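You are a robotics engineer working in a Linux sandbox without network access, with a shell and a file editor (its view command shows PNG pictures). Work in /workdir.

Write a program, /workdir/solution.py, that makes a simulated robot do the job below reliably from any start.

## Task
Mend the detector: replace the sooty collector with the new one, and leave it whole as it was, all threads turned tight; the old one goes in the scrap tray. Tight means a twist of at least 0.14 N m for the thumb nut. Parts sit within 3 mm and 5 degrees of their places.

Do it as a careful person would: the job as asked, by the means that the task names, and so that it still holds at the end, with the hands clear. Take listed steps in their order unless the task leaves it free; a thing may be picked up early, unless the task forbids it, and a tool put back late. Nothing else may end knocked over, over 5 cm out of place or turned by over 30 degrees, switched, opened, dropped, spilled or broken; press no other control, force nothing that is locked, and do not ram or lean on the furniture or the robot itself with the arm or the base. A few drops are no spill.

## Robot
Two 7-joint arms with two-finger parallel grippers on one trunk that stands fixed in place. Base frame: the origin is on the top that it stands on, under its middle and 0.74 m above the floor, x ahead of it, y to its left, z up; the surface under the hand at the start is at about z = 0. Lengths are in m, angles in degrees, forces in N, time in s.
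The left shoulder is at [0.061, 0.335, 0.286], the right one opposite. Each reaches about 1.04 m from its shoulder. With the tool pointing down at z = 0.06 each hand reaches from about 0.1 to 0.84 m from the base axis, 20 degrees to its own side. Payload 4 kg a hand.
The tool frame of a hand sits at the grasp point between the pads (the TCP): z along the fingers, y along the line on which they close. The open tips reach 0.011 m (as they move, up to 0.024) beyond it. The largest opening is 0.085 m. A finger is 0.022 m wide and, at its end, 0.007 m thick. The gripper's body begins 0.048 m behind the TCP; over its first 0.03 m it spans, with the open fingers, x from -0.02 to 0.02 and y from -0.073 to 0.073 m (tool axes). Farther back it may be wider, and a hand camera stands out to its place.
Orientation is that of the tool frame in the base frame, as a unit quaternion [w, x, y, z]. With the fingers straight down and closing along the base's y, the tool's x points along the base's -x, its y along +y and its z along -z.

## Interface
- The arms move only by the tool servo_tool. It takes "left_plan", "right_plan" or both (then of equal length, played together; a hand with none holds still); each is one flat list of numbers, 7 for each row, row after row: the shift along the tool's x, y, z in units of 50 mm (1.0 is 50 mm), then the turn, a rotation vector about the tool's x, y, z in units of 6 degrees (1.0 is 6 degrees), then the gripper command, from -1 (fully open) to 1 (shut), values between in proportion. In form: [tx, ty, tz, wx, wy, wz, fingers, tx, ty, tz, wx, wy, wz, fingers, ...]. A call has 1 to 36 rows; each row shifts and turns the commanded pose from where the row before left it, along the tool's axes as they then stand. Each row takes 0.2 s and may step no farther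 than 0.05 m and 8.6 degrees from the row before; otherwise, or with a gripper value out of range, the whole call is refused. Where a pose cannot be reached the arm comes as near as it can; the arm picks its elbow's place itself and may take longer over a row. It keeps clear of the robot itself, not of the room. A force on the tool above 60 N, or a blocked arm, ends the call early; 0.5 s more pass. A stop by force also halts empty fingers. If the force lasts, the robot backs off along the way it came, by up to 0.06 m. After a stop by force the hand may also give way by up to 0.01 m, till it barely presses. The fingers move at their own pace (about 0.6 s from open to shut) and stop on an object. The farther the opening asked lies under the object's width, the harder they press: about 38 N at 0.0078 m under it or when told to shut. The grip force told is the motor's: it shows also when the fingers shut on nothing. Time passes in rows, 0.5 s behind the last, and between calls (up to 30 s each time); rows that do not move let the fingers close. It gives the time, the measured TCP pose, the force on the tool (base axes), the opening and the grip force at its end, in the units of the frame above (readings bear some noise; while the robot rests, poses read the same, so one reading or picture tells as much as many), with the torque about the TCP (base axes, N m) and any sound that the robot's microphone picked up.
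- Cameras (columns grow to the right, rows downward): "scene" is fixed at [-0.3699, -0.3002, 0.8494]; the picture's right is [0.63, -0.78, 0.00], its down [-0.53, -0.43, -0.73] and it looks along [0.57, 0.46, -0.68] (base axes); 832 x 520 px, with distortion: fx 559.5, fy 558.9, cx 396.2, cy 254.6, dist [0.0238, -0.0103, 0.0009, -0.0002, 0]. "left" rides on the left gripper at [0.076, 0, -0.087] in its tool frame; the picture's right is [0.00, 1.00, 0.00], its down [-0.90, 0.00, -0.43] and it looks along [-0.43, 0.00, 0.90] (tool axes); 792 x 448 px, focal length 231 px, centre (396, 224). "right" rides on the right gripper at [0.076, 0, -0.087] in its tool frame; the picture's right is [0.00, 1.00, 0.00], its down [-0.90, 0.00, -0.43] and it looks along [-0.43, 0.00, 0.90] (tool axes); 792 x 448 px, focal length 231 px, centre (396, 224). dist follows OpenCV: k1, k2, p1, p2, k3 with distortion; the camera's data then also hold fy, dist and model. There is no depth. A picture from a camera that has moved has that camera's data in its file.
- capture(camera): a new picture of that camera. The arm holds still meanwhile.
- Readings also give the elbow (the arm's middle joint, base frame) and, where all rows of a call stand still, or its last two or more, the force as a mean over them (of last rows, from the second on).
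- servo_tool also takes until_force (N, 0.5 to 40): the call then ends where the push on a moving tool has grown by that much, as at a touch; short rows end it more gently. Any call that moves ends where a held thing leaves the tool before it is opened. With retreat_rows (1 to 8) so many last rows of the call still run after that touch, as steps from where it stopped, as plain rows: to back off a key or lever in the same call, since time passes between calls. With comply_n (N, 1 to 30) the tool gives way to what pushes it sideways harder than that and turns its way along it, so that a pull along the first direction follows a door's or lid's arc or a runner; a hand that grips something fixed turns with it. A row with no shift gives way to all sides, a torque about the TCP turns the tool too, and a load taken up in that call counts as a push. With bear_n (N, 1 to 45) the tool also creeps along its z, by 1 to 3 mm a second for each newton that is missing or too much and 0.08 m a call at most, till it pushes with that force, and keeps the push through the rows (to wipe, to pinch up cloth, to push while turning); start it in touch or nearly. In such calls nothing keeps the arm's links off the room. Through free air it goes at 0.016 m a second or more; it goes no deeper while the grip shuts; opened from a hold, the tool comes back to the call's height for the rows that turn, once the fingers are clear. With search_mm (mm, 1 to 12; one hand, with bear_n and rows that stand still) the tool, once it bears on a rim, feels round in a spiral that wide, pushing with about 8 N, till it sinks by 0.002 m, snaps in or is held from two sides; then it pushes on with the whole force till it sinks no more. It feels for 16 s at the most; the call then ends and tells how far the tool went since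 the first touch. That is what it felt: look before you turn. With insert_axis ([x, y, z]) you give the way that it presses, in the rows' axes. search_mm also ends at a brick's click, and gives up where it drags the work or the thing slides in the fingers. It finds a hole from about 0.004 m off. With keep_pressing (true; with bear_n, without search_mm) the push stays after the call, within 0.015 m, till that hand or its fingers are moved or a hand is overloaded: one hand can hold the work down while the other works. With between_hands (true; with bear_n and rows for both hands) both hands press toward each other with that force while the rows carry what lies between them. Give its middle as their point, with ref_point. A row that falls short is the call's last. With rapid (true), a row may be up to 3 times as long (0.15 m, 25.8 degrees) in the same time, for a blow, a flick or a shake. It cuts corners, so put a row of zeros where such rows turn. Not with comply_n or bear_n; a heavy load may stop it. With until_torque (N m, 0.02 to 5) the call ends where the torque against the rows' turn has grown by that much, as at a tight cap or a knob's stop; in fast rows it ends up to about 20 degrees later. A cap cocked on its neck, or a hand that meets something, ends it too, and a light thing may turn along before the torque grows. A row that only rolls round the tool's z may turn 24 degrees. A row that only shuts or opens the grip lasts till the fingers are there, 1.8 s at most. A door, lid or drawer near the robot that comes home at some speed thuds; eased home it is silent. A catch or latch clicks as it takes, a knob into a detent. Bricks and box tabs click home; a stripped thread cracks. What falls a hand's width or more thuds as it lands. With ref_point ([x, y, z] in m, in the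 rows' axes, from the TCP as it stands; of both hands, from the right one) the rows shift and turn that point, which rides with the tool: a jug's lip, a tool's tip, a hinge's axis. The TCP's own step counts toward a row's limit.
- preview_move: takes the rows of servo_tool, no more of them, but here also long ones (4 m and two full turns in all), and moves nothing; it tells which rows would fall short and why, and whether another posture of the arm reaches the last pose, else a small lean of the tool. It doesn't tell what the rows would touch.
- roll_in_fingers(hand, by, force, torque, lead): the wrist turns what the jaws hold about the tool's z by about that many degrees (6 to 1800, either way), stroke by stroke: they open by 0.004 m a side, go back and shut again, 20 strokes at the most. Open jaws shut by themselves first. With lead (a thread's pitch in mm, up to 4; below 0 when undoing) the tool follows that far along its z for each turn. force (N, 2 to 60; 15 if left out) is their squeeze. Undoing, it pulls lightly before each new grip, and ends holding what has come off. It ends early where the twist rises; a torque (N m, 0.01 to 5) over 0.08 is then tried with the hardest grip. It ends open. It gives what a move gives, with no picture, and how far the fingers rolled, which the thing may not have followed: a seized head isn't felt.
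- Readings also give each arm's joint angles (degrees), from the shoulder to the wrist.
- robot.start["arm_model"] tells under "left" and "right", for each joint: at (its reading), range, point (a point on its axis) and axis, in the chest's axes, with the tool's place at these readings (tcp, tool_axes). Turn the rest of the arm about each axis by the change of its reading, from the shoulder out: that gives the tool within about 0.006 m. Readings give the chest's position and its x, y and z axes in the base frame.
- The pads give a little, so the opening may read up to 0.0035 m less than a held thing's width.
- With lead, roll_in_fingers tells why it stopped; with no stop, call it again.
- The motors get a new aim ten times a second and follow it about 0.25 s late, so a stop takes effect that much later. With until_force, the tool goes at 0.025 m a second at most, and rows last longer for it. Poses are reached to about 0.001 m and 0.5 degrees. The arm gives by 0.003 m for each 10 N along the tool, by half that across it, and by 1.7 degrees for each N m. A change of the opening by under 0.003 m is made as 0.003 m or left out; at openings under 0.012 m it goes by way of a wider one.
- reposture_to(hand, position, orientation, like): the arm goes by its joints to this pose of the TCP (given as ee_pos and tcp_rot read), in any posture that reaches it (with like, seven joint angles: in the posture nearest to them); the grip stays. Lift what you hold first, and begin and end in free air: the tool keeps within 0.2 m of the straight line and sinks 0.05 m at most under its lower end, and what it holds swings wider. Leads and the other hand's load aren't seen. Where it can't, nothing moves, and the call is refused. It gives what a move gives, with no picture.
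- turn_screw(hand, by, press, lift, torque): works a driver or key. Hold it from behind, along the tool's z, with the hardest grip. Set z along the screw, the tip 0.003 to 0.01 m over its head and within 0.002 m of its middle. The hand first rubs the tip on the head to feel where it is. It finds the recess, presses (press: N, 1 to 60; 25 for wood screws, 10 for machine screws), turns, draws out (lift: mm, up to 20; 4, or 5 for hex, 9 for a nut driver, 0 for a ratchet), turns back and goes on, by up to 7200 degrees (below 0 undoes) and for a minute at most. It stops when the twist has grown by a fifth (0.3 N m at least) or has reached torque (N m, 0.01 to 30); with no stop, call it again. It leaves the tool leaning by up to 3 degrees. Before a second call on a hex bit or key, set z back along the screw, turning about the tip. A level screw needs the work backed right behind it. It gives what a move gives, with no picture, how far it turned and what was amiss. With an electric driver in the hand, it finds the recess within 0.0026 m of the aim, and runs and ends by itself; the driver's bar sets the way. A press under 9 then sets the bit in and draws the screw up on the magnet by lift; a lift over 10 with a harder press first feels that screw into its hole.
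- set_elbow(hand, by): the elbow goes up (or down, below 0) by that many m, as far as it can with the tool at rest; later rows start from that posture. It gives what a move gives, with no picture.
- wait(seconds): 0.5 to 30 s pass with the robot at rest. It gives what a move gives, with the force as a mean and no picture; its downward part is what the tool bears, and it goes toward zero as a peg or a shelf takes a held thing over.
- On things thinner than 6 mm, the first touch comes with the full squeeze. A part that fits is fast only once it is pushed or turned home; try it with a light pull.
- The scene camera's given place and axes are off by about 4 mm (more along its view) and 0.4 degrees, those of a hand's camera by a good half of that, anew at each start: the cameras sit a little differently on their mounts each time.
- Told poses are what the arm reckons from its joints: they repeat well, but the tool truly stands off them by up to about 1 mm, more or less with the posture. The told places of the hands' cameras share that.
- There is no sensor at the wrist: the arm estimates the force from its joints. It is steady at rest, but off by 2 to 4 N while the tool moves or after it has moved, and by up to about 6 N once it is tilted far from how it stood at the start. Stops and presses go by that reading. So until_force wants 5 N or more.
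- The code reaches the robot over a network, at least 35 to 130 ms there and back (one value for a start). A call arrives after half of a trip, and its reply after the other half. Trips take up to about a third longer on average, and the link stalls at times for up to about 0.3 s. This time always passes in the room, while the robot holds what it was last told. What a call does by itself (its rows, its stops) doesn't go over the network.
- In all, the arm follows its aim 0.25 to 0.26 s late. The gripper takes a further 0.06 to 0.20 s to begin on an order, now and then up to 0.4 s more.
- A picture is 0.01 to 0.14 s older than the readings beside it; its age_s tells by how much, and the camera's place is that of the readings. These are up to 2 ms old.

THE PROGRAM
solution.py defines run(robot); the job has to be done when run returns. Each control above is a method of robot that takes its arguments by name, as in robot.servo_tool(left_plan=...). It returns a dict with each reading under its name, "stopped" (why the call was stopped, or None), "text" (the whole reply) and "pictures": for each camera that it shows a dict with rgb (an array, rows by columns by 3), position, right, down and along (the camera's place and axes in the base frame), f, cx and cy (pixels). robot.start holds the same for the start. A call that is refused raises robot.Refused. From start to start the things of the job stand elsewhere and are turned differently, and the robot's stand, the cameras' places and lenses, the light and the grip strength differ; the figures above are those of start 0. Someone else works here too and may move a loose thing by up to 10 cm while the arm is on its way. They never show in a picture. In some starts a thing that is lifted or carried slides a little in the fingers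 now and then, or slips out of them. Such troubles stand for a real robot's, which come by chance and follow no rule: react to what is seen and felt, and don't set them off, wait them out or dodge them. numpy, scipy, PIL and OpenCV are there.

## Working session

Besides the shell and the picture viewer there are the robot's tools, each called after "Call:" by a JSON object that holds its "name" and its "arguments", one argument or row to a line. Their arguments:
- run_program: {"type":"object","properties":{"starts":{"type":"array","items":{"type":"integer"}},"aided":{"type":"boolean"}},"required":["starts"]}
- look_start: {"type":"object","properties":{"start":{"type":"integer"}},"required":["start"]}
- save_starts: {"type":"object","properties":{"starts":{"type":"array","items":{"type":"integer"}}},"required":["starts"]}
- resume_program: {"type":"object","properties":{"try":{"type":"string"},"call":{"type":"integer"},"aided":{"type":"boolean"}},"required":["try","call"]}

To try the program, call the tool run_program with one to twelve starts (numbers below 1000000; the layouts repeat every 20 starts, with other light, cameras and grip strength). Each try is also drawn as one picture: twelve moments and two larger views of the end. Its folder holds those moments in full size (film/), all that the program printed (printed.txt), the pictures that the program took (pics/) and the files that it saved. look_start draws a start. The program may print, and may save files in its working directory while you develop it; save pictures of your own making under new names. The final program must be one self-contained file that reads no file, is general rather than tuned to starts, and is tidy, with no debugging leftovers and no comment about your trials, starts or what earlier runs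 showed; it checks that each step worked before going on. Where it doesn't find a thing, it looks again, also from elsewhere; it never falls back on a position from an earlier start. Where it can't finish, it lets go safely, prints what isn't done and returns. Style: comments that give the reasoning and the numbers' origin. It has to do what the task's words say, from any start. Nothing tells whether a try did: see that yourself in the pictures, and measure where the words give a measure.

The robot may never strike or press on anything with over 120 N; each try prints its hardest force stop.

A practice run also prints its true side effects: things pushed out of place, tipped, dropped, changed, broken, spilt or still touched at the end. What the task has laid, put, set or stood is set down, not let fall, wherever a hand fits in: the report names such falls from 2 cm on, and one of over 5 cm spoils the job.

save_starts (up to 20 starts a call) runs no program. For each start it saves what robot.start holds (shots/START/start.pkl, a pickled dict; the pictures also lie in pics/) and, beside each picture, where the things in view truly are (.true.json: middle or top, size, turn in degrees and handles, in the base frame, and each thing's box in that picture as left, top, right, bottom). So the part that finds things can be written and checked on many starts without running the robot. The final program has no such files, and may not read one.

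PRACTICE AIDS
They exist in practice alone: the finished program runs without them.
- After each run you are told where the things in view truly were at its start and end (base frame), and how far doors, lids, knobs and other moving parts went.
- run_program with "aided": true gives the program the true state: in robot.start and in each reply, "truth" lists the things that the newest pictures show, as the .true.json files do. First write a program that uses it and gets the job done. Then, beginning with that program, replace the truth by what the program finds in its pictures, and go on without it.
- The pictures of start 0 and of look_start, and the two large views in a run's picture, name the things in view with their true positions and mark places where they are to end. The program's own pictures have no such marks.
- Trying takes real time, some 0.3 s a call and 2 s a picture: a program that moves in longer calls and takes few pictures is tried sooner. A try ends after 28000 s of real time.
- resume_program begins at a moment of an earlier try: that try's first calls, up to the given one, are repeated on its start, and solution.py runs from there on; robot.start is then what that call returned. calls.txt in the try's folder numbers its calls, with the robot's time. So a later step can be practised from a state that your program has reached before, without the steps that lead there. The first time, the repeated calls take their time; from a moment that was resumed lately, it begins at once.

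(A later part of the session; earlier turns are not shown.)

```bash
cd /workdir && cat src/d_hand.py src/e_bench.py
```

```text
# ------------------------------------------------------------------------------------------------
# The hand. A pose is (x, y, z, yaw, pitch): fingers down, leaned by pitch about the line on which
# they close, then turned by yaw about the vertical. Yaw is not wrapped, as the wrist winds up.
# ------------------------------------------------------------------------------------------------

SHUT = 1.0
WIDEST = 0.085
TIPS = 0.024          # how far the fingertips reach beyond the TCP when they are nearly shut
PAD = 0.011           # half a finger's width
CAMERA = np.array([0.076, 0.0, -0.087])     # its place in the hand's frame
TOUCH = 6.0           # N; the force estimate wanders by 2 to 4 N while the arm moves
STROKE = 23.5         # degrees a row; a plain roll may have 24


def orientation(pose):
    return turn(pose[3], 180 + pose[4])


def yaws(start=0.0, step=15.0):
    """Yaws in steps from one, over all that the wrist might reach."""
    return wrap(start) + np.arange(-360, 361, step)


def between(start, end, step, degrees):
    """Evenly spaced poses from start (left out) to end."""
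    count = max(np.linalg.norm((end - start)[:3]) / step, np.linalg.norm((end - start)[3:]) / degrees, 1)
    return list(np.linspace(start, end, int(np.ceil(count)) + 1)[1:])


def box_points(low, high, spacing=0.008):
    """Points all over the faces of a box."""
    lines = [np.linspace(a, b, int(np.ceil((b - a) / spacing)) + 1) for a, b in zip(low, high)]
    points = np.stack(np.meshgrid(*lines), axis=-1).reshape(-1, 3)
    return points[(np.isclose(points, low) | np.isclose(points, high)).any(axis=1)]


@lru_cache(maxsize=None)
def part_points(kind):
    """A part's surface in its own frame."""
    if kind is PLATE:
        return box_points((*-PLATE_SIZE / 2, 0.002), (*PLATE_SIZE / 2, kind.height))
    return np.vstack([radius * heading(np.arange(0, 360, 30.0)) + h * UP
                      for radius, low, high in kind.sections for h in np.linspace(low, high, 4)])


@lru_cache(maxsize=200)
def hand_points(opening):
    """The hand's surface in its own frame, by the robot's data sheet and a little generous.
    The pads are drawn 0.006 thicker inward, as nothing else may get between them and a part."""
    half = opening / 2
    wrist = [0.047 * heading(np.arange(0, 360, 15.0)) - z * UP for z in np.arange(0.078, 0.3, 0.025)]
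    pad = box_points((-PAD, half - 0.006, -0.018), (PAD, half + 0.008, TIPS))
    return np.vstack([pad, pad * [1, -1, 1],
                      box_points((-0.02, -half - 0.031, -0.048), (0.02, half + 0.031, -0.018)),   # links
                      box_points((-0.02, -0.073, -0.09), (0.02, 0.073, -0.048)),                  # body
                      box_points((0.04, -0.047, -0.125), (0.095, 0.047, -0.078), 0.012),          # camera
                      *wrist])


class Hand:
    def __init__(self, robot, side):
        self.robot, self.side = robot, side
        self.shoulder = np.array([0.061, 0.335 if side == "left" else -0.335, 0.286])
        model = robot.start["arm_model"][side]
        # The arms mirror each other: the last joint counts with the yaw on one, against it on the other.
        self.joint_sense = -np.sign(np.dot(model["axis"][6], model["tool_axes"][2]))
        self.mount = np.zeros(8)
        self.table_colour = None
        self.fingers = -1.0
        self.holding = False
        self.wrist_offset = None
        self.read(robot.start)

    def read(self, reply):
        w, x, y, z = reply[self.side + "_tcp_rot"]
        self.axes = Rotation.from_quat([x, y, z, w]).as_matrix()
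        yaw = np.degrees(np.arctan2(-self.axes[0, 1], self.axes[1, 1]))
        pitch = np.degrees(np.arctan2(self.axes[2, 0], -self.axes[2, 2]))
        self.pose = np.r_[reply[self.side + "_ee_pos"], yaw, pitch]
        # The last joint tells which of the yaws a full turn apart this is.
        joint = self.joint_sense * reply[self.side + "_joint angles"][6]
        if self.wrist_offset is not None:
            self.pose[3] += 360 * round((joint - self.wrist_turn(self.pose)) / 360)
        self.wrist_offset = joint - self.pose[3] + self.swing(self.pose)
        self.opening = reply[self.side + "_opening"]
        self.stopped = reply.get("stopped")

    def look(self):
        self.read(self.robot.wait(seconds=0.5))     # the arm creeps on for a moment after a move
        picture = self.robot.capture(camera=self.side)["pictures"][self.side]
        view = View(picture, self.pose[:3], self.mount, self.table_colour)
        self.table_colour = view.table_colour
        return view

    def row(self, shift=(0, 0, 0), degrees=(0, 0, 0)):
        return [float(v) for v in (*np.divide(shift, 0.05), *np.divide(degrees, 6.0), self.fingers)]

    def roll(self, degrees, rate):
        count = int(abs(degrees) / (rate + 1e-9)) + 1
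        return [self.row(degrees=(0, 0, degrees / count))] * count

    def rows_through(self, poses):
        position, axes, rows = self.pose[:3], self.axes, []
        for pose in poses:
            goal = orientation(pose)
            rows.append(self.row(axes.T @ (pose[:3] - position),
                                 Rotation.from_matrix(axes.T @ goal).as_rotvec(degrees=True)))
            position, axes = pose[:3], goal
        return rows

    def play(self, rows, **options):
        """Run the rows; True if the robot ended them early."""
        for first in range(0, len(rows), 36):
            plan = [value for row in rows[first:first + 36] for value in row]
            self.read(self.robot.servo_tool(**{self.side + "_plan": plan}, **options))
            if self.holding and (self.opening < 0.005 or "left the tool" in (self.stopped or "")):
                self.holding = False
                raise Lost
            if self.stopped:
                return True
        return False

    def move(self, *corners):
        """Through free air, resting for a row at each corner so that it isn't cut. A load goes at
        0.1 m a second, so that it would fall on the spot rather than roll away."""
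        poses, step = [self.pose], 0.02 if self.holding else 0.04
        for corner in corners:
            if len(poses) == 1 or not np.allclose(corner, poses[-1]):
                poses += between(poses[-1], corner, step, 7.5) + [corner]
        if self.play(self.rows_through(poses[1:])):
            raise Failure(f"the arm was stopped on its way: {self.stopped}")

    def feel(self, z, force=TOUCH, step=0.003, over=None):
        """Straight up or down to z, above the pose `over`; True if it met something before."""
        goal = raised(self.pose if over is None else over, z)
        return self.play(self.rows_through(between(self.pose, goal, step, 7.5)), until_force=force)

    def set_opening(self, opening):
        """Shut with the full force for None, else go to that opening."""
        self.holding = False
        fingers = SHUT if opening is None else 1 - 2 * min(opening / WIDEST, 1)
        if fingers != self.fingers:
            self.fingers = fingers
            self.play([self.row()])

    def twist(self, degrees, rate=STROKE, **options):
        """Shut the fingers and roll the wrist, above 0 the way that tightens; returns how far."""
        start, self.fingers, self.holding = self.pose[3], SHUT, True
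        self.play([self.row()] + self.roll(degrees, rate), **options)
        return start - self.pose[3]

    def wind_back(self, pose, opening):
        """Open the fingers and roll back to a pose. They are centred on it only afterwards, as
        the pose that is read in or right after a grip is a strained one."""
        self.set_opening(opening)
        if self.play(self.roll(self.pose[3] - pose[3], STROKE)):
            raise Failure(f"the wrist was stopped: {self.stopped}")
        self.move(pose)

    def can_follow(self, corners):
        """Whether the robot itself finds the whole way in reach and clear of its own body."""
        poses = [self.pose]
        for corner in corners:
            poses += between(poses[-1], corner, 0.08, 35.0)
        plan = [value for row in self.rows_through(poses[1:]) for value in row]
        try:
            return "fall short" not in self.robot.preview_move(**{self.side + "_plan": plan})["text"]
        except self.robot.Refused:
            return False

    def swing(self, pose):
        return np.degrees(np.arctan2(pose[1] - self.shoulder[1], pose[0] - self.shoulder[0]))

    def wrist_turn(self, pose):
        """The last joint's angle to expect at a pose: it makes up for the arm's swing as well."""
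        return self.wrist_offset + pose[3] - self.swing(pose)

    def may_reach(self, pose, spare=0.0):
        """A quick guess before the robot is asked. The wrist, 0.31 behind the TCP, can't come nearer
        to the shoulder than 0.243 (the elbow's limit) nor go farther than 0.73."""
        wrist = pose[:3] - 0.31 * orientation(pose)[:, 2]
        return 0.255 + spare < np.linalg.norm(wrist - self.shoulder) < 0.68 - spare and abs(self.wrist_turn(pose)) < 155


# ------------------------------------------------------------------------------------------------
# The bench: what stands where, as a map of heights that the hand has to stay above.
# ------------------------------------------------------------------------------------------------

@dataclass(eq=False)
class Part:
    kind: Kind
    name: str
    place: np.ndarray          # where it was last seen or set down
    seated: bool = True        # in its place on the detector
    seat_yaw: float = 0.0      # the yaw that it had there
    tried: list = field(default_factory=list)      # where it has been sought since it was last held
    awkward: list = field(default_factory=list)    # spots from which it could only be moved elsewhere

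    @property
    def spot(self):
        return self.kind.spot(self.place)

    @property
    def top(self):
        return self.place[2] + self.kind.span(self.place[4])[1]


class Clearance:
    """How far a set of points stays from everything in a map of heights."""

    # Margins, and what each adds to the cost of a pose.
    COSTS = {0.0: 14, 0.002: 7.5, 0.004: 3.8, 0.007: 2.1, 0.010: 1.5, 0.015: 1}

    def __init__(self, bench, without):
        self.patch, heights = bench.patch, bench.heights(without)
        grown = [cv2.dilate(heights, self.patch.disc(margin)) for margin in self.COSTS]
        # With no margin at all, a wall gets the benefit of the doubt as well.
        grown[0] = np.maximum(bench.known_heights(without), cv2.erode(bench.unknown, self.patch.disc(0.008)))
        # No margin is kept from the table and the tray's floor, since parts are set down on them.
        self.maps = np.dstack([np.where(g > TRAY_FLOOR + 0.001, g + margin, -0.001)
                               for g, margin in zip(grown, self.COSTS)])

    def of(self, points, pose):
        """The widest margin that these points of the hand's frame keep at a pose; -1 if they collide."""
        placed = points @ orientation(pose).T + pose[:3]
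        kept = (self.patch.lookup(self.maps, placed) < placed[:, 2:]).all(axis=0)
        return max([-1.0] + [margin for margin, ok in zip(self.COSTS, kept) if ok])


class Bench:
    def __init__(self, centre, yaw):
        self.patch = Patch((0.15, 0.0), 0.5, 0.002)
        self.centre, self.yaw = centre, yaw        # the detector's axis and the line of its studs
        self.pipes = self.pipes_on(1) + self.pipes_on(-1)      # till it is seen which side has them
        self.tray = None                           # (point, yaw)
        self.parts = []
        self.bare = np.zeros(self.patch.xy.shape[:2], bool)
        self.unknown = np.zeros(self.bare.shape, np.float32)

    @property
    def studs(self):
        return [self.centre + side * STUD_OFFSET * heading(self.yaw)[:2] for side in (-1, 1)]

    def pipes_on(self, side):
        """The middles of the two brass gas pipes, if they stick out of this side of the block."""
        return [self.centre + turn(self.yaw)[:2, :2] @ (along, side * 0.042) for along in (-0.03, 0.03)]

    def find_pipes(self, views):
        def brass(pipes):
            return sum(np.nansum(view.sample("brass", np.c_[pipes, [0.016] * 2][None])) for view in views)

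        self.pipes = max(map(self.pipes_on, (1, -1)), key=brass)

    def distance(self, centre, size=(0, 0), yaw=0.0):
        """From each cell to a rectangle, or to a point."""
        local = (self.patch.xy - centre[:2]) @ turn(yaw)[:2, :2]
        return np.linalg.norm(np.maximum(np.abs(local) - np.divide(size, 2), 0), axis=-1)

    def distance_to(self, part):
        kind, (yaw, tilt) = part.kind, part.place[3:]
        if kind is PLATE:
            return self.distance(part.place, PLATE_SIZE, yaw)
        if tilt > 80 and tilt < 110:
            return self.distance(part.spot, (kind.height, 2 * kind.radius), yaw)
        return np.maximum(self.distance(part.spot) - kind.radius, 0)

    def in_tray(self):
        return self.distance(self.tray[0], TRAY_SIZE - 0.012, self.tray[1]) == 0

    def known_heights(self, without=()):
        heights = np.zeros(self.bare.shape, np.float32)

        def add(height, distance, radius=0.0):
            covered = distance <= radius + self.patch.step / 2
            heights[covered] = np.maximum(heights[covered], height)

        # The robot: the post's foot, plate and mast, and the feet of both arms.
        add(0.07, self.distance((0.005, 0)), 0.05)
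        add(0.10, self.distance((-0.02, 0), (0.19, 0.06)))
        add(0.60, self.distance((-0.045, 0), (0.10, 0)), 0.018)
        for side in (-1, 1):
            add(0.60, self.distance((0.061, side * 0.335)), 0.048)
        # The detector: block, ears, socket, gas pipes and studs.
        add(BLOCK_TOP, self.distance(self.centre, BLOCK_SIZE, self.yaw))
        add(0.010, self.distance(self.centre, (0.184, 0.022), self.yaw))
        add(0.056, self.distance(self.centre), 0.022)
        for pipe in self.pipes:
            add(0.021, self.distance(pipe, (0.011, 0.018), self.yaw))
        for stud in self.studs:
            add(0.099, self.distance(stud), 0.004)
        if self.tray:
            add(TRAY_RIM, self.distance(self.tray[0], TRAY_SIZE, self.tray[1]))
            heights[self.in_tray()] = TRAY_FLOOR
        for part in self.parts:
            if part not in without:
                add(part.top, self.distance_to(part))
        return heights

    def height_under(self, part, point):
        """The top of what stands at a point, leaving out the part itself."""
        return float(self.known_heights((part,))[self.distance(point) < 0.008].max())

    def heights(self, without=()):
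        return np.maximum(self.known_heights(without), self.unknown)

    def hidden(self, points, eye, heights):
        """Which of these points lie in or behind something, as seen from the eye."""
        sights = (points + share * (eye - points) for share in np.arange(0, 0.75, 0.015))
        return np.any([self.patch.lookup(heights, sight) > sight[..., 2] for sight in sights], axis=0)

    def map_table(self, view):
        """Find the bare table. Whatever else is large and not a known thing counts as a wall that
        leans back like the leaflet, which stands 0.265 high and 20 degrees off the vertical."""
        known = self.known_heights()
        around = self.distance(self.centre, (0.184, 0.064), self.yaw)
        self.bare = bare_table(view, self.patch, (around > 0.01) & (around < 0.03)) & (known == 0)
        explained = self.hidden(self.patch.at(0.0), view.eye, known)
        explained = cv2.dilate(np.uint8(explained), self.patch.disc(0.008)) > 0
        walls = cv2.morphologyEx(np.uint8(~self.bare & ~explained), cv2.MORPH_OPEN, self.patch.disc(0.03))
        # A small part and a shadow can make a blot of 0.07 together; a wall is over 0.12 each way.
        _, labels, stats, _ = cv2.connectedComponentsWithStats(walls)
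        walls[stats[labels, cv2.CC_STAT_AREA] < (0.12 / self.patch.step) ** 2] = 0
        # Blur and shadow end the plain table at least 0.008 before a wall's foot.
        depth = cv2.distanceTransform(walls, cv2.DIST_L2, 5) * self.patch.step - 0.008
        self.unknown = np.clip(depth * np.tan(np.radians(73)), 0, 0.275).astype(np.float32)

    def room(self, load):
        """For each cell, how far the free table reaches around it."""
        room = cv2.distanceTransform(np.uint8(self.bare), cv2.DIST_L2, 5) * self.patch.step
        room = np.minimum(room, self.distance(self.tray[0], TRAY_SIZE, self.tray[1]) - 0.01)
        for part in self.parts:
            if not part.seated and part is not load:
                # The open fingers and their links need 0.025 beside a part to take it again.
                room = np.minimum(room, self.distance_to(part) - 0.02)
        return room

    def seats(self, part):
        """The points over which a part belongs, the studs or the detector's axis, if they are free."""
        rivals = [p for p in self.parts if p.seated and p is not part and p.kind.seat == part.kind.seat]
        return [seat for seat in (self.studs if part.kind is NUT else [self.centre])
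                if all(apart(seat, p.place) > 0.01 for p in rivals)]

    def footings(self, part, point, within, step):
        """The spots near a point on which a lost part may rest: on the table, in the tray, on the
        block or the plate, or anywhere along the way down to its seat."""
        others = [p for p in self.parts if p is not part]
        heights = self.known_heights((part,))
        levels = np.float32([TRAY_FLOOR, BLOCK_TOP] + [p.top for p in others if p.kind is PLATE])
        floor, needs = heights * np.isin(heights, levels), 0.6 * part.kind.radius
        # Ears, pipes and the tray's rim are drawn too large to rule a spot out.
        free = cv2.dilate(heights, self.patch.disc(needs)) < np.maximum(floor, TRAY_RIM) + 0.001
        free &= self.unknown < 0.03
        for other in others:
            free &= (self.distance_to(other) > needs) | (other.kind is PLATE)
        spots = Patch(point, within, step).spots(0.0)
        spots[:, 2] = self.patch.lookup(floor, spots)
        found = [spots[self.patch.lookup(free, spots)]]
        for seat in self.seats(part):
            if apart(seat, point) < within:
                top = max(self.height_under(part, seat), part.kind.seat)
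                found.append(Patch(seat, 0.005, step).spots(*np.arange(part.kind.seat, top + 0.002, 0.003)))
        return np.vstack(found)

    def worth_matching(self, part, view):
        """The footings of a part on which a picture would show it, and doesn't show bare table."""
        spots = self.footings(part, view.eye, 0.3, 0.002)
        middles = spots + part.kind.height / 2 * UP
        # The line of sight is followed from where it leaves the part, which may sit around another.
        hidden = self.hidden(middles + part.kind.radius * unit(view.eye - middles), view.eye, self.heights((part,)))
        bare = self.patch.lookup(bare_table(view, self.patch, self.bare), spots) & (spots[:, 2] == 0)
        return spots[view.shows(middles) & ~bare & ~hidden]

    def concealed(self, part, poses):
        """For each pose of the hand, the share of a part that other things would hide from the camera."""
        eyes = np.reshape([pose[:3] + orientation(pose) @ CAMERA for pose in poses], (-1, 3))
        points = part.spot + part.kind.radius * (UP + heading(np.arange(0, 360, 90.0)))
        return self.hidden(points, eyes[:, None], self.heights((part,))).mean(axis=1)

    def misses(self, part, view):
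        """Whether a picture shows bare table where a part was left standing on it."""
        if part.seated or part.place[4] or part.place[2] > TRAY_FLOOR / 2 or apart(part.place, view.eye) > 0.25:
            return False
        top = raised(part.place[:3], part.top)
        return not self.hidden(top, view.eye, self.known_heights((part,))) and vanished(view, part.kind, part.place)
```

```bash
cd /workdir && cat src/f_grasp.py && sed -n 1,330p src/g_job.py
```

```text
# ------------------------------------------------------------------------------------------------
# Ways to hold a part. One that has fallen over is stood up by taking it with the hand leaning one
# way and setting it down with the hand leaning the other; one on its head takes two such turns.
# ------------------------------------------------------------------------------------------------

LEANS = np.arange(-48, 67, 6.0)     # beyond these the camera, or the wrist, would meet the table
PLAY = 0.009                        # between a part and each open finger; ample for one seen from near


class Option(NamedTuple):
    """A pose that the hand might go to."""
    cost: float
    pose: np.ndarray
    gap: float = 0.0       # the opening that has to fit in there, if not the present one
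    tilt: float = 0.0      # for a grasp: the tilt at which the part is then to be set down
    rough: bool = False    # for a grasp: only good for moving the part to free table


def gap_for(kind, tilt=0.0):
    return (2 * kind.radius if tilt else kind.width) + 2 * PLAY


@lru_cache(maxsize=None)
def hold(kind, tilt, lean, goal):
    """The deepest hold that keeps the tips off the table both now and with the part turned to the
    tilt `goal`: the TCP from the part's foot, in the hand's yaw, and the length that the pads cover."""

    def lowest_tcp(part_tilt, pitch):
        below, above = kind.span(part_tilt)
        tips = 0.0015 - below if part_tilt % 180 else above - kind.reach
        return tips + TIPS * np.cos(np.radians(pitch)) + PAD * abs(np.sin(np.radians(pitch)))

    axes, axis = turn(0, 180 + lean), turn(0, tilt)[:, 2]
    if goal == tilt:
        # With no turn to make, the pads are centred on the stretch that they may hold.
        middle = kind.reach / 2 if abs(tilt) == 180 else kind.height - kind.reach / 2
        direction, value = axes[:, 0], axes[:, 0] @ axis * middle
    else:
        # A part that is only laid on its side may drop the last 0.003, which makes the hold deeper.
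        direction, value = turn(0, goal - tilt)[2], lowest_tcp(goal, lean + goal - tilt) - 0.003 * (goal != 0)
    tcp = np.linalg.solve([UP, (0, 1, 0), direction], [lowest_tcp(tilt, lean), 0, value])
    held = (np.outer(np.arange(*kind.sections[-1][1:], 0.0005), axis) - tcp) @ axes
    return tcp, 0.0005 * np.sum((np.abs(held[:, 0]) < PAD) & (held[:, 2] < TIPS))


def grasps(kind, place, pitch):
    """The ways to take a part. Best is one that has it upright with the hand at `pitch`, and at
    the part's own yaw, as the hand then retraces the poses in which it took it off and set it down."""
    options = []
    if place[4] not in kind.tilts:
        return options
    for sense in (1, -1) if place[4] else (1,):
        tilt = sense * place[4]
        if place[4] % 180:
            turned = yaws(place[3] + 90 * (1 - sense), 360)
        else:
            turned = yaws(place[3], 180 if kind is PLATE else 15)
        for lean, goal in product(LEANS, [sense * lower for lower in kind.tilts if lower < place[4] - 35] + [tilt]):
            put = lean + goal - tilt
            if LEANS[0] <= put <= LEANS[-1]:
                tcp, covered = hold(kind, tilt, lean, goal)
                if tilt:
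                    # Each further turn or move costs 10; a short hold is a weak one.
                    cost = 10 * (goal != 0) + 10 * (goal == tilt) + max(abs(lean), abs(put)) / 30
                    cost += 0.02 / max(covered, 0.001)
                else:
                    cost = abs(lean - pitch) / 10 + 3 * (lean != pitch)
                options += [Option(cost + 0.7 * (abs(wrap(yaw - place[3])) > 1),
                                   np.r_[place[:3] + turn(yaw) @ tcp, yaw, lean], gap_for(kind, tilt), goal)
                            for yaw in turned if covered > 0.0045]
    return options


def rough_grasps(kind, place):
    """Ways to get hold of a part that is cornered or leans on something: from any side, and if need
    be by one end, with little play, or with only the tips of the pads or their edges."""
    surface, spot = part_points(kind) @ turn(*place[3:]).T + place[:3], kind.spot(place)
    top, lying = surface[:, 2].max(), place[4] % 180 != 0 or kind is PLATE
    middle = raised(spot, (spot[2] + top) / 2 if lying else top - 0.007)
    slides = (0, -0.025, 0.025, -0.05, 0.05) if kind is PLATE else (0, -0.012, 0.012) if top > 0.024 and lying else [0]
    options = []
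    for yaw, slide in product(yaws(place[3]), slides):
        aim = middle + slide * heading(place[3])
        width = 2 * np.abs((surface[surface[:, 2] > aim[2] - 0.012] - aim) @ heading(yaw + 90)).max()
        # The jaws turn a part that they meet askew, which takes room; along or across it stays put.
        askew = abs(np.sin(np.radians(2 * (yaw - place[3])))) * lying
        for lean, depth, aside, play in product(LEANS[::2], (0.010, 0.003), (0.0, -0.007, 0.007), (PLAY, 0.004)):
            cos, sin, _ = heading(lean)
            # How far the tips pass the aim, with their lower corner 0.0015 over what the part rests on.
            past = min(depth, (aim[2] - spot[2] - 0.0015 - PAD * abs(sin) + aside * sin) / cos)
            if past > 0.002 and width + 2 * play < WIDEST:
                cost = 3 * askew + 60 * abs(slide) + 4 * (aside != 0) + 2 * (play != PLAY) + 0.012 / past + abs(lean) / 30
                pose = np.r_[aim + turn(yaw, 180 + lean) @ (aside, 0, past - TIPS), yaw, lean]
                options.append(Option(cost, pose, round(width + 2 * play, 3), place[4], rough=True))
    return options


@dataclass
class Load:
    """A part in the hand."""
    part: Part
    foot: np.ndarray       # the middle of its foot in the hand's frame
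    yaw: float             # its yaw less the hand's
    pitch: float           # the hand's pitch at which it stands upright
    tilt: float = 0.0      # at which it is to be set down
    exact: bool = False    # measured on the table and taken straight from above, so fit to be put in

    def place(self, pose):
        return np.r_[pose[:3] + orientation(pose) @ self.foot, pose[3] + self.yaw, pose[4] - self.pitch]

    def pose(self, spot, yaw):
        """The hand's pose, at this yaw, in which the part rests on a spot."""
        pose = np.r_[self.part.kind.resting(np.array(spot), yaw, self.tilt)[:4], self.pitch + self.tilt]
        pose[:3] -= orientation(pose) @ self.foot
        return pose

    def released(self, pose):
        """Its place once it is let go in this pose."""
        kind, yaw = self.part.kind, pose[3] + (self.yaw if self.tilt == 0 else 180 * (self.tilt < 0))
        settled = min(kind.tilts, key=lambda tilt: abs(tilt - abs(self.tilt)))
        return kind.resting(kind.spot(self.place(pose)), yaw, settled)

    def points(self, slide=0.0):
        """Its surface in the hand's frame, and again slid down the fingers."""
        points = part_points(self.part.kind) @ turn(0, 180 + self.pitch) + self.foot
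        return np.vstack([points, points + slide * UP])


# ------------------------------------------------------------------------------------------------
# The job.
# ------------------------------------------------------------------------------------------------

SURVEY = np.array([0.18, 0.0, 0.33, 0.0, 0.0])   # sees the table between the arms, from over the leaflet
LOOKOUTS = [(0.2, 0.0)] + [(x, side * y) for x, y in ((0.2, 0.16), (0.08, 0.12), (0.34, 0.16), (0.28, 0.38))
                           for side in (1, -1)]
DETOURS = ((0.06, 0), (0, 0.05), (0, -0.05), (0.13, 0), (0.2, 0))     # to get round the post or an arm's foot
HOVER = 0.05             # above a grasp: the tips clear the part, and the camera sees it from near
WEAK, STRONG = 0.22, 0.35     # scores of a single picture: clutter often has the first, seldom the second
SEEN = 0.33              # the score from near that is good enough to go by
THREAD = 2200.0          # degrees from tight to off: a good six turns
TIGHT = 0.3              # N m; twice the 0.14 asked for, as the wrist's estimate errs by up to 0.15
EASE = 150.0             # degrees by which one nut alone tips the plate; it is backed off so far till the other is on
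NUT_GAP = NUT.width + 0.009     # the opening with which the fingers go back for another stroke


class Job:
    def __init__(self, robot):
        self.robot = robot
        # The arm that starts over the middle of the table does the work.
        self.side, self.idle = sorted(("left", "right"), key=lambda side: abs(robot.start[side + "_ee_pos"][1]))
        self.hand = Hand(robot, self.side)
        self.bench = self.load = self.came_from = None
        self.bumps = 0

    # -- Getting about -----------------------------------------------------------------------------

    def clearance(self, *without):
        return Clearance(self.bench, (*without, self.load and self.load.part))

    def route(self, goal, clearance, beyond):
        """Corners of a way to the goal: up, level (if need be with a bend) and down again, no
        higher than it takes to pass everything by 0.01. The arm must also reach the poses `beyond`."""
        hand, points = self.hand, hand_points(self.hand.opening)
        if self.load:
            # A load may slide down till its top is at the fingertips.
            points = np.vstack([points, self.load.points(slide=self.load.part.kind.reach)])
        middle = (hand.pose + goal) / 2
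        detours = [[]] + [[middle + [x, y, 0, 0, 0]] for x, y in DETOURS]
        # Next to either end the way can't be roomier than that end is.
        ends = min(clearance.of(points, hand.pose), clearance.of(points, goal), 0.01)
        low, asked = max(hand.pose[2], goal[2]), 0
        heights = np.arange(low, max(low, SURVEY[2]) + 0.04, 0.02)
        # High up only the robot itself is near, and of that it keeps clear by its own model as well.
        for z, margin in [(z, 0.01) for z in heights] + [(z, 0.002) for z in heights if z > 0.2]:
            for detour in detours:
                corners = [raised(pose, z) for pose in (hand.pose, *detour, goal)]
                level = [p for a, b in zip(corners, corners[1:]) for p in between(a, b, 0.012, 8.0)]
                if all(clearance.of(points, p) >= (margin if 1 < i < len(level) - 2 else min(ends, margin))
                       for i, p in enumerate(level)):
                    if hand.can_follow([*corners, goal, *beyond]):
                        return [*corners, goal]
                    asked += 1
                    overhead = [raised(p, SURVEY[2]) for p in corners]
                    if asked == 4 or (asked == 1 and not hand.can_follow([*overhead, goal, *beyond])):
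                        return None
        return None

    def approach(self, options, lift, without=(), suits=lambda pose: True):
        """Go to `lift` above the best of the options and return it; None if there is no way to any."""
        hand, near, way = self.hand, self.clearance(*without), self.clearance()
        load = self.load.points() if self.load else np.empty((0, 3))
        ranked, ruled_out, tries = [], np.empty((0, 5)), 0
        for option in options:
            pose = option.pose
            if hand.may_reach(pose):
                points = np.vstack([hand_points(option.gap or hand.opening), load])
                low, high = (near.of(points, raised(pose, pose[2] + dz)) for dz in (0.002, lift))
                # The fingers feel their way down, so for a cornered part they may try without a margin.
                if high > 0 and (low > 0 or low == 0 and option.rough):
                    strain = max(abs(hand.wrist_turn(pose)) - 110, 0) / 60
                    turning = abs(pose[3] - hand.pose[3]) / (200 if self.load else 400)
                    ranked.append((option.cost + Clearance.COSTS[min(low, high)] + strain + turning, option))
        for _, option in sorted(ranked, key=itemgetter(0)):
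            pose = option.pose
            # What is next to a pose that failed will hardly do better.
            if tries < 60 and not (np.abs(ruled_out - pose) < (0.015, 0.015, 0.015, 14, 10)).all(axis=1).any():
                ruled_out = np.vstack([ruled_out, pose])
                if suits(pose):
                    tries += 1
                    # A pose from which the hand couldn't rise again, as under the other arm, is a trap.
                    corners = self.route(raised(pose, pose[2] + lift), way, [pose, raised(pose, max(pose[2], 0.18))])
                    if corners:
                        self.came_from = hand.pose
                        try:
                            hand.move(*corners)
                            return option
                        except Failure:
                            # The elbow isn't on the map. Other ways are tried, but not at any price.
                            self.bumps += 1
                            if self.bumps > 3:
                                raise
        return self.approach(options, lift, without, suits) if tries and self.leave_corner() else None

    def leave_corner(self):
        """Get out into the open: over the middle of the table or, if the hand can't rise where it is,
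        back to where it came from. True if it moved; it does so only once between two goals."""
        hand, back, self.came_from = self.hand, self.came_from, None
        if back is None:
            return False
        goals = [raised(back, hand.pose[2])]
        if hand.can_follow([raised(hand.pose, SURVEY[2])]):
            goals = [np.array([*LOOKOUTS[0], 0.2, hand.pose[3] + turned, 0.0]) for turned in (0, -45, 45)]
        for goal in goals:
            corners = self.route(goal, self.clearance(), [])
            if corners:
                hand.move(*corners[:-1])
                return True
        return False

    def look_at(self, point, distance, count=1, part=None):
        """Pictures of a point from different sides, with the TCP at this distance or as near as there
        is room; if they are to show a part, from sides on which nothing is in the way."""
        poses, costs = [], []
        for farther, pitch, yaw in product((0, 0.03, 0.06, 0.1), (0, -15, 15, -30, 30), yaws(0, 30)):
            # The point is kept 0.025 to the camera's side of the fingers, so that they don't hide it.
            poses.append(np.r_[point - turn(yaw, 180 + pitch) @ (0.025, 0, distance + farther), yaw, pitch])
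            costs.append(20 * farther + abs(pitch) / 20)
        costs = np.add(costs, 6 * self.bench.concealed(part, poses) if part else 0)
        options, views = [Option(*entry) for entry in zip(costs, poses)], []
        while len(views) < count and self.approach(options, 0.0):
            options = [option for option in options if abs(wrap(option.pose[3] - self.hand.pose[3])) > 80]
            views.append(self.hand.look())
        return views

    # -- Finding things ----------------------------------------------------------------------------

    def fold_idle_arm(self):
        """Swing the idle arm to its side, with the upper arm leaning outward instead of over the table."""
        outward = 1 if self.idle == "left" else -1
        self.robot.reposture_to(hand=self.idle, position=[0.25, 0.68 * outward, 0.42], orientation=[0, 0, 1, 0],
                                like=[-105, 36, -90, 75, 37, 104, -155])

    def find_detector(self):
        """Look over the table for the blue plate; returns the picture."""
        hand, patch = self.hand, Patch((0.15, 0), 0.45, 0.003)
        for shift in ((0, 0), (0.1, 0), (0, 0.1), (0, -0.1)):
            corners = [raised(hand.pose, max(hand.pose[2], SURVEY[2])), SURVEY + [*shift, 0, 0, 0]]
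            if hand.can_follow(corners):
                hand.move(*corners)
                view = hand.look()
                # A whole plate scores about 0.6, as the nuts and the chimney cover the rest.
                blue = tinted(view, patch, PLATE.seat + PLATE.height, "brass", -1)
                score, centre, yaw = find_rectangle(blue, patch, PLATE_SIZE)
                if score > 0.45:
                    self.bench = Bench(centre, yaw)
                    return view
        raise Failure("could not find the detector")

    def find_tray(self, views):
        """Look for the red tray, first in the given pictures, then from other places."""
        patch = Patch((0.15, 0), 0.45, 0.003)
        for lookout in (None, *LOOKOUTS):
            for view in self.look_at(np.r_[lookout, 0], 0.28) if lookout else views:
                # Whole it scores over 0.9, half hidden by the fingers about 0.7.
                score, centre, yaw = find_rectangle(tinted(view, patch, TRAY_RIM, "red", 1), patch, TRAY_SIZE)
                if score > 0.62:
                    self.bench.tray = (centre, yaw)
                    return
        raise Failure("could not find the scrap tray")

    def measure_detector(self):
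        """Calibrate the camera on the detector and put its parts on the map; returns the pictures."""
        hand, bench, views = self.hand, self.bench, []
        for height in (0.16, 0.18):
            # Four yaws over 225 degrees, about the middle of the wrist's range.
            here = np.array([*bench.centre, height, hand.pose[3], 0.0])
            middle = here[3] - hand.wrist_turn(here)
            for turned in np.copysign(1, here[3] - middle) * np.array([140.0, 65.0, -10.0, -85.0]):
                if self.approach([Option(abs(d) / 20 + dz * 50, np.r_[here[:2], height + dz, middle + turned + d, 0])
                                  for d in (0, -20, 20, -40, 40) for dz in (0, 0.02, 0.04)], 0.0):
                    views.append(hand.look())
            if len(views) >= 3:
                (first, second, _), agree = calibrate(views, bench.centre, bench.yaw)
                if agree > 0.55:
                    bench.centre = (first + second) / 2
                    bench.yaw = float(np.degrees(np.arctan2(*(second - first)[::-1])))
                    bench.find_pipes(views)
                    return views
        raise Failure("could not make out the nuts and the chimney")

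    def survey(self):
        self.fold_idle_arm()
        top = self.find_detector()
        bench = self.bench
        kinds = {"first thumb nut": NUT, "second thumb nut": NUT, "clamp plate": PLATE, "chimney": CHIMNEY,
                 "insulator ring": RING, "sooty collector": SOOTY}
        bench.parts = [Part(kind, name, np.zeros(5)) for name, kind in kinds.items()]
        *self.nuts, self.plate, self.chimney, self.ring, self.old = bench.parts

        def draw_map():
            for part, point in zip(bench.parts, bench.studs + [bench.centre] * 4):
                self.seat(part, point)
            self.find_tray([top])
            bench.map_table(top)

        draw_map()
        views = self.measure_detector()
        draw_map()          # again, now with the camera's true mount
        self.new = Part(COLLECTOR, "new collector", np.array([*LOOKOUTS[0], 0.0, 0.0, 0.0]), seated=False)
        self.search(self.new, [top, *views])
        bench.parts.append(self.new)
        bench.map_table(top)

    def seat(self, part, point):
        part.place, part.seated = np.array([*point[:2], part.kind.seat, self.bench.yaw, 0.0]), True

    def sight(self, part, views, spots):
        """Update a part's place from near pictures; False if it is on none of these spots."""
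        if not views or not len(spots):
            return False
        kind, yaw = part.kind, part.place[3]
        (score, place), = locate(views, kind, spots)
        if score < SEEN:
            return False
        if place[4] % 180 == 0:
            place[3] = yaw + wrap(place[3] - yaw, 180) * (kind is PLATE)
        if place[4] == 0:
            fitted, agree = fit(views[-1:], kind, place)
            place = fitted if agree > 0.3 else place
        part.place = place
        return True

    def leads(self, part, views):
        """The (score, place) at which each of these pictures, taken alone, seems to show the part."""
        found = []
        for view in views:
            spots = self.bench.worth_matching(part, view)
            for score, place in locate([view], part.kind, spots, count=4) if len(spots) else []:
                # Clutter matches a lying part more easily than an upright one, and is densest on the detector.
                found.append((score - 0.03 * (place[4] != 0) - 0.06 * (part.kind.spot(place)[2] > TRAY_RIM), place))
        return found

    def confirm(self, part, lead):
        """Look at a lead from two sides. Returns whether the part is there, and the pictures."""
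        bench, kind = self.bench, part.kind
        part.place = lead
        views = self.look_at(part.spot, part.top - part.spot[2] + 0.06, 2, part)
        if not self.sight(part, views, bench.footings(part, part.spot, 0.025, 0.001)):
            return False, views
        for seat in bench.seats(part):
            if apart(seat, part.place) < 0.004 and abs(part.place[2] - kind.seat) < (0.008 if kind is NUT else 0.004):
                self.seat(part, seat)
        return True, views

    def search(self, part, views=()):
        """Find a part that isn't where it was. Strong leads are followed at once, weak ones after
        the whole table has been looked over."""
        bench, lookouts = self.bench, [part.place[:2], *LOOKOUTS]
        part.seated = False
        # What is lost over its seat has most likely dropped back onto it.
        leads = [(0.5, np.array([*seat, bench.height_under(part, seat), 0, 0])) for seat in bench.seats(part)
                 if not views and apart(seat, part.place) < 0.015]

        def worth(lead):
            """A place loses credit each time that it is tried, till the part has been gripped."""
            return lead[0] - 0.12 * sum(apart(lead[1], place) < 0.015 for place in part.tried)

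        for _ in range(len(lookouts) + 12):
            leads = sorted((lead for lead in leads + self.leads(part, views) if worth(lead) > WEAK), key=worth)
            if lookouts and not (leads and worth(leads[-1]) > STRONG):
                views = self.look_at(np.r_[lookouts.pop(0), 0], 0.22)
            elif leads:
                best = leads[-1][1]
                part.tried.append(best)
                leads = [lead for lead in leads if apart(lead[1], best) >= 0.015]
                found, views = self.confirm(part, best)
                if found:
                    return
            else:
                break
        raise Failure(f"could not find the {part.name}")

    # -- Taking and setting down -------------------------------------------------------------------

    def hover(self, part, options, blocked):
        """Go above the best of these grasps, or else above a rough one. Sides from which the camera
        couldn't see the part count against a grasp, as do the poses at which the fingers were `blocked`."""
        bench = self.bench
        # The parts of the stack sit so close together that the map can't tell them apart.
        on_stack = part.seated or any(apart(part.place, seat) < 0.01 for seat in bench.seats(part))
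        without = [part] + [p for p in bench.parts if p.seated and on_stack]

        def attempt(grasps):
            concealed = bench.concealed(part, [raised(o.pose, o.pose[2] + HOVER) for o in grasps])
            repeats = [sum(abs(wrap(o.pose[3] - pose[3], 180)) < 25 for pose in blocked) for o in grasps]
            extras = 3 * concealed * (not part.seated) + 8 * np.array(repeats)
            return self.approach([o._replace(cost=o.cost + extra) for o, extra in zip(grasps, extras)], HOVER, without)

        self.hand.set_opening(gap_for(part.kind, part.place[4]))
        option = attempt(options) if part.seated or len(blocked) < 2 else None
        if not option and not part.seated:
            option = attempt(rough_grasps(part.kind, part.place))
        if not option:
            raise Failure(f"found no clear way to the {part.name}")
        self.hand.set_opening(option.gap)
        return option

    def reach_for(self, part, choose):
        """Bring the open fingers down around a part in one of the ways that `choose` gives for its
        place. Returns that option and whether the part was measured well."""
        hand, bench, kind, settled, blocked = self.hand, self.bench, part.kind, False, []
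        for _ in range(9):
            planned = part.place
            option = self.hover(part, choose(planned), blocked)
            above, pose = hand.look(), option.pose
            moved = [p for p in bench.parts if p is not part and bench.misses(p, above)]
            if moved:
                self.search(moved[0])
                continue
            if not (part.seated or settled):
                seen = self.sight(part, [above], Patch(part.spot, 0.025, 0.001).spots(part.spot[2]))
                turned = wrap(part.place[3] - planned[3])
                if not seen or part.place[4] != planned[4] or abs(turned) > 45:
                    # One picture may miss it or mistake how it lies; two from different sides settle it.
                    settled = self.confirm(part, part.place)[0]
                    if not settled:
                        raise Lost
                    continue
                if apart(part.place, planned) > 0.006 or abs(turned) > 12:
                    continue
                pose = np.r_[part.place[:3] + turn(turned) @ (pose - planned)[:3], pose[3] + turned, pose[4]]
            hand.move(raised(pose, pose[2] + HOVER - 0.012))
            # The tips may graze the table 0.002 early; anything higher is in the way.
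            hand.feel(pose[2], force=10, step=0.005, over=pose)
            if hand.pose[2] > pose[2] + 0.003:
                blocked, settled = blocked + [pose], False
            elif part.seated or part.place[4] or option.rough:
```

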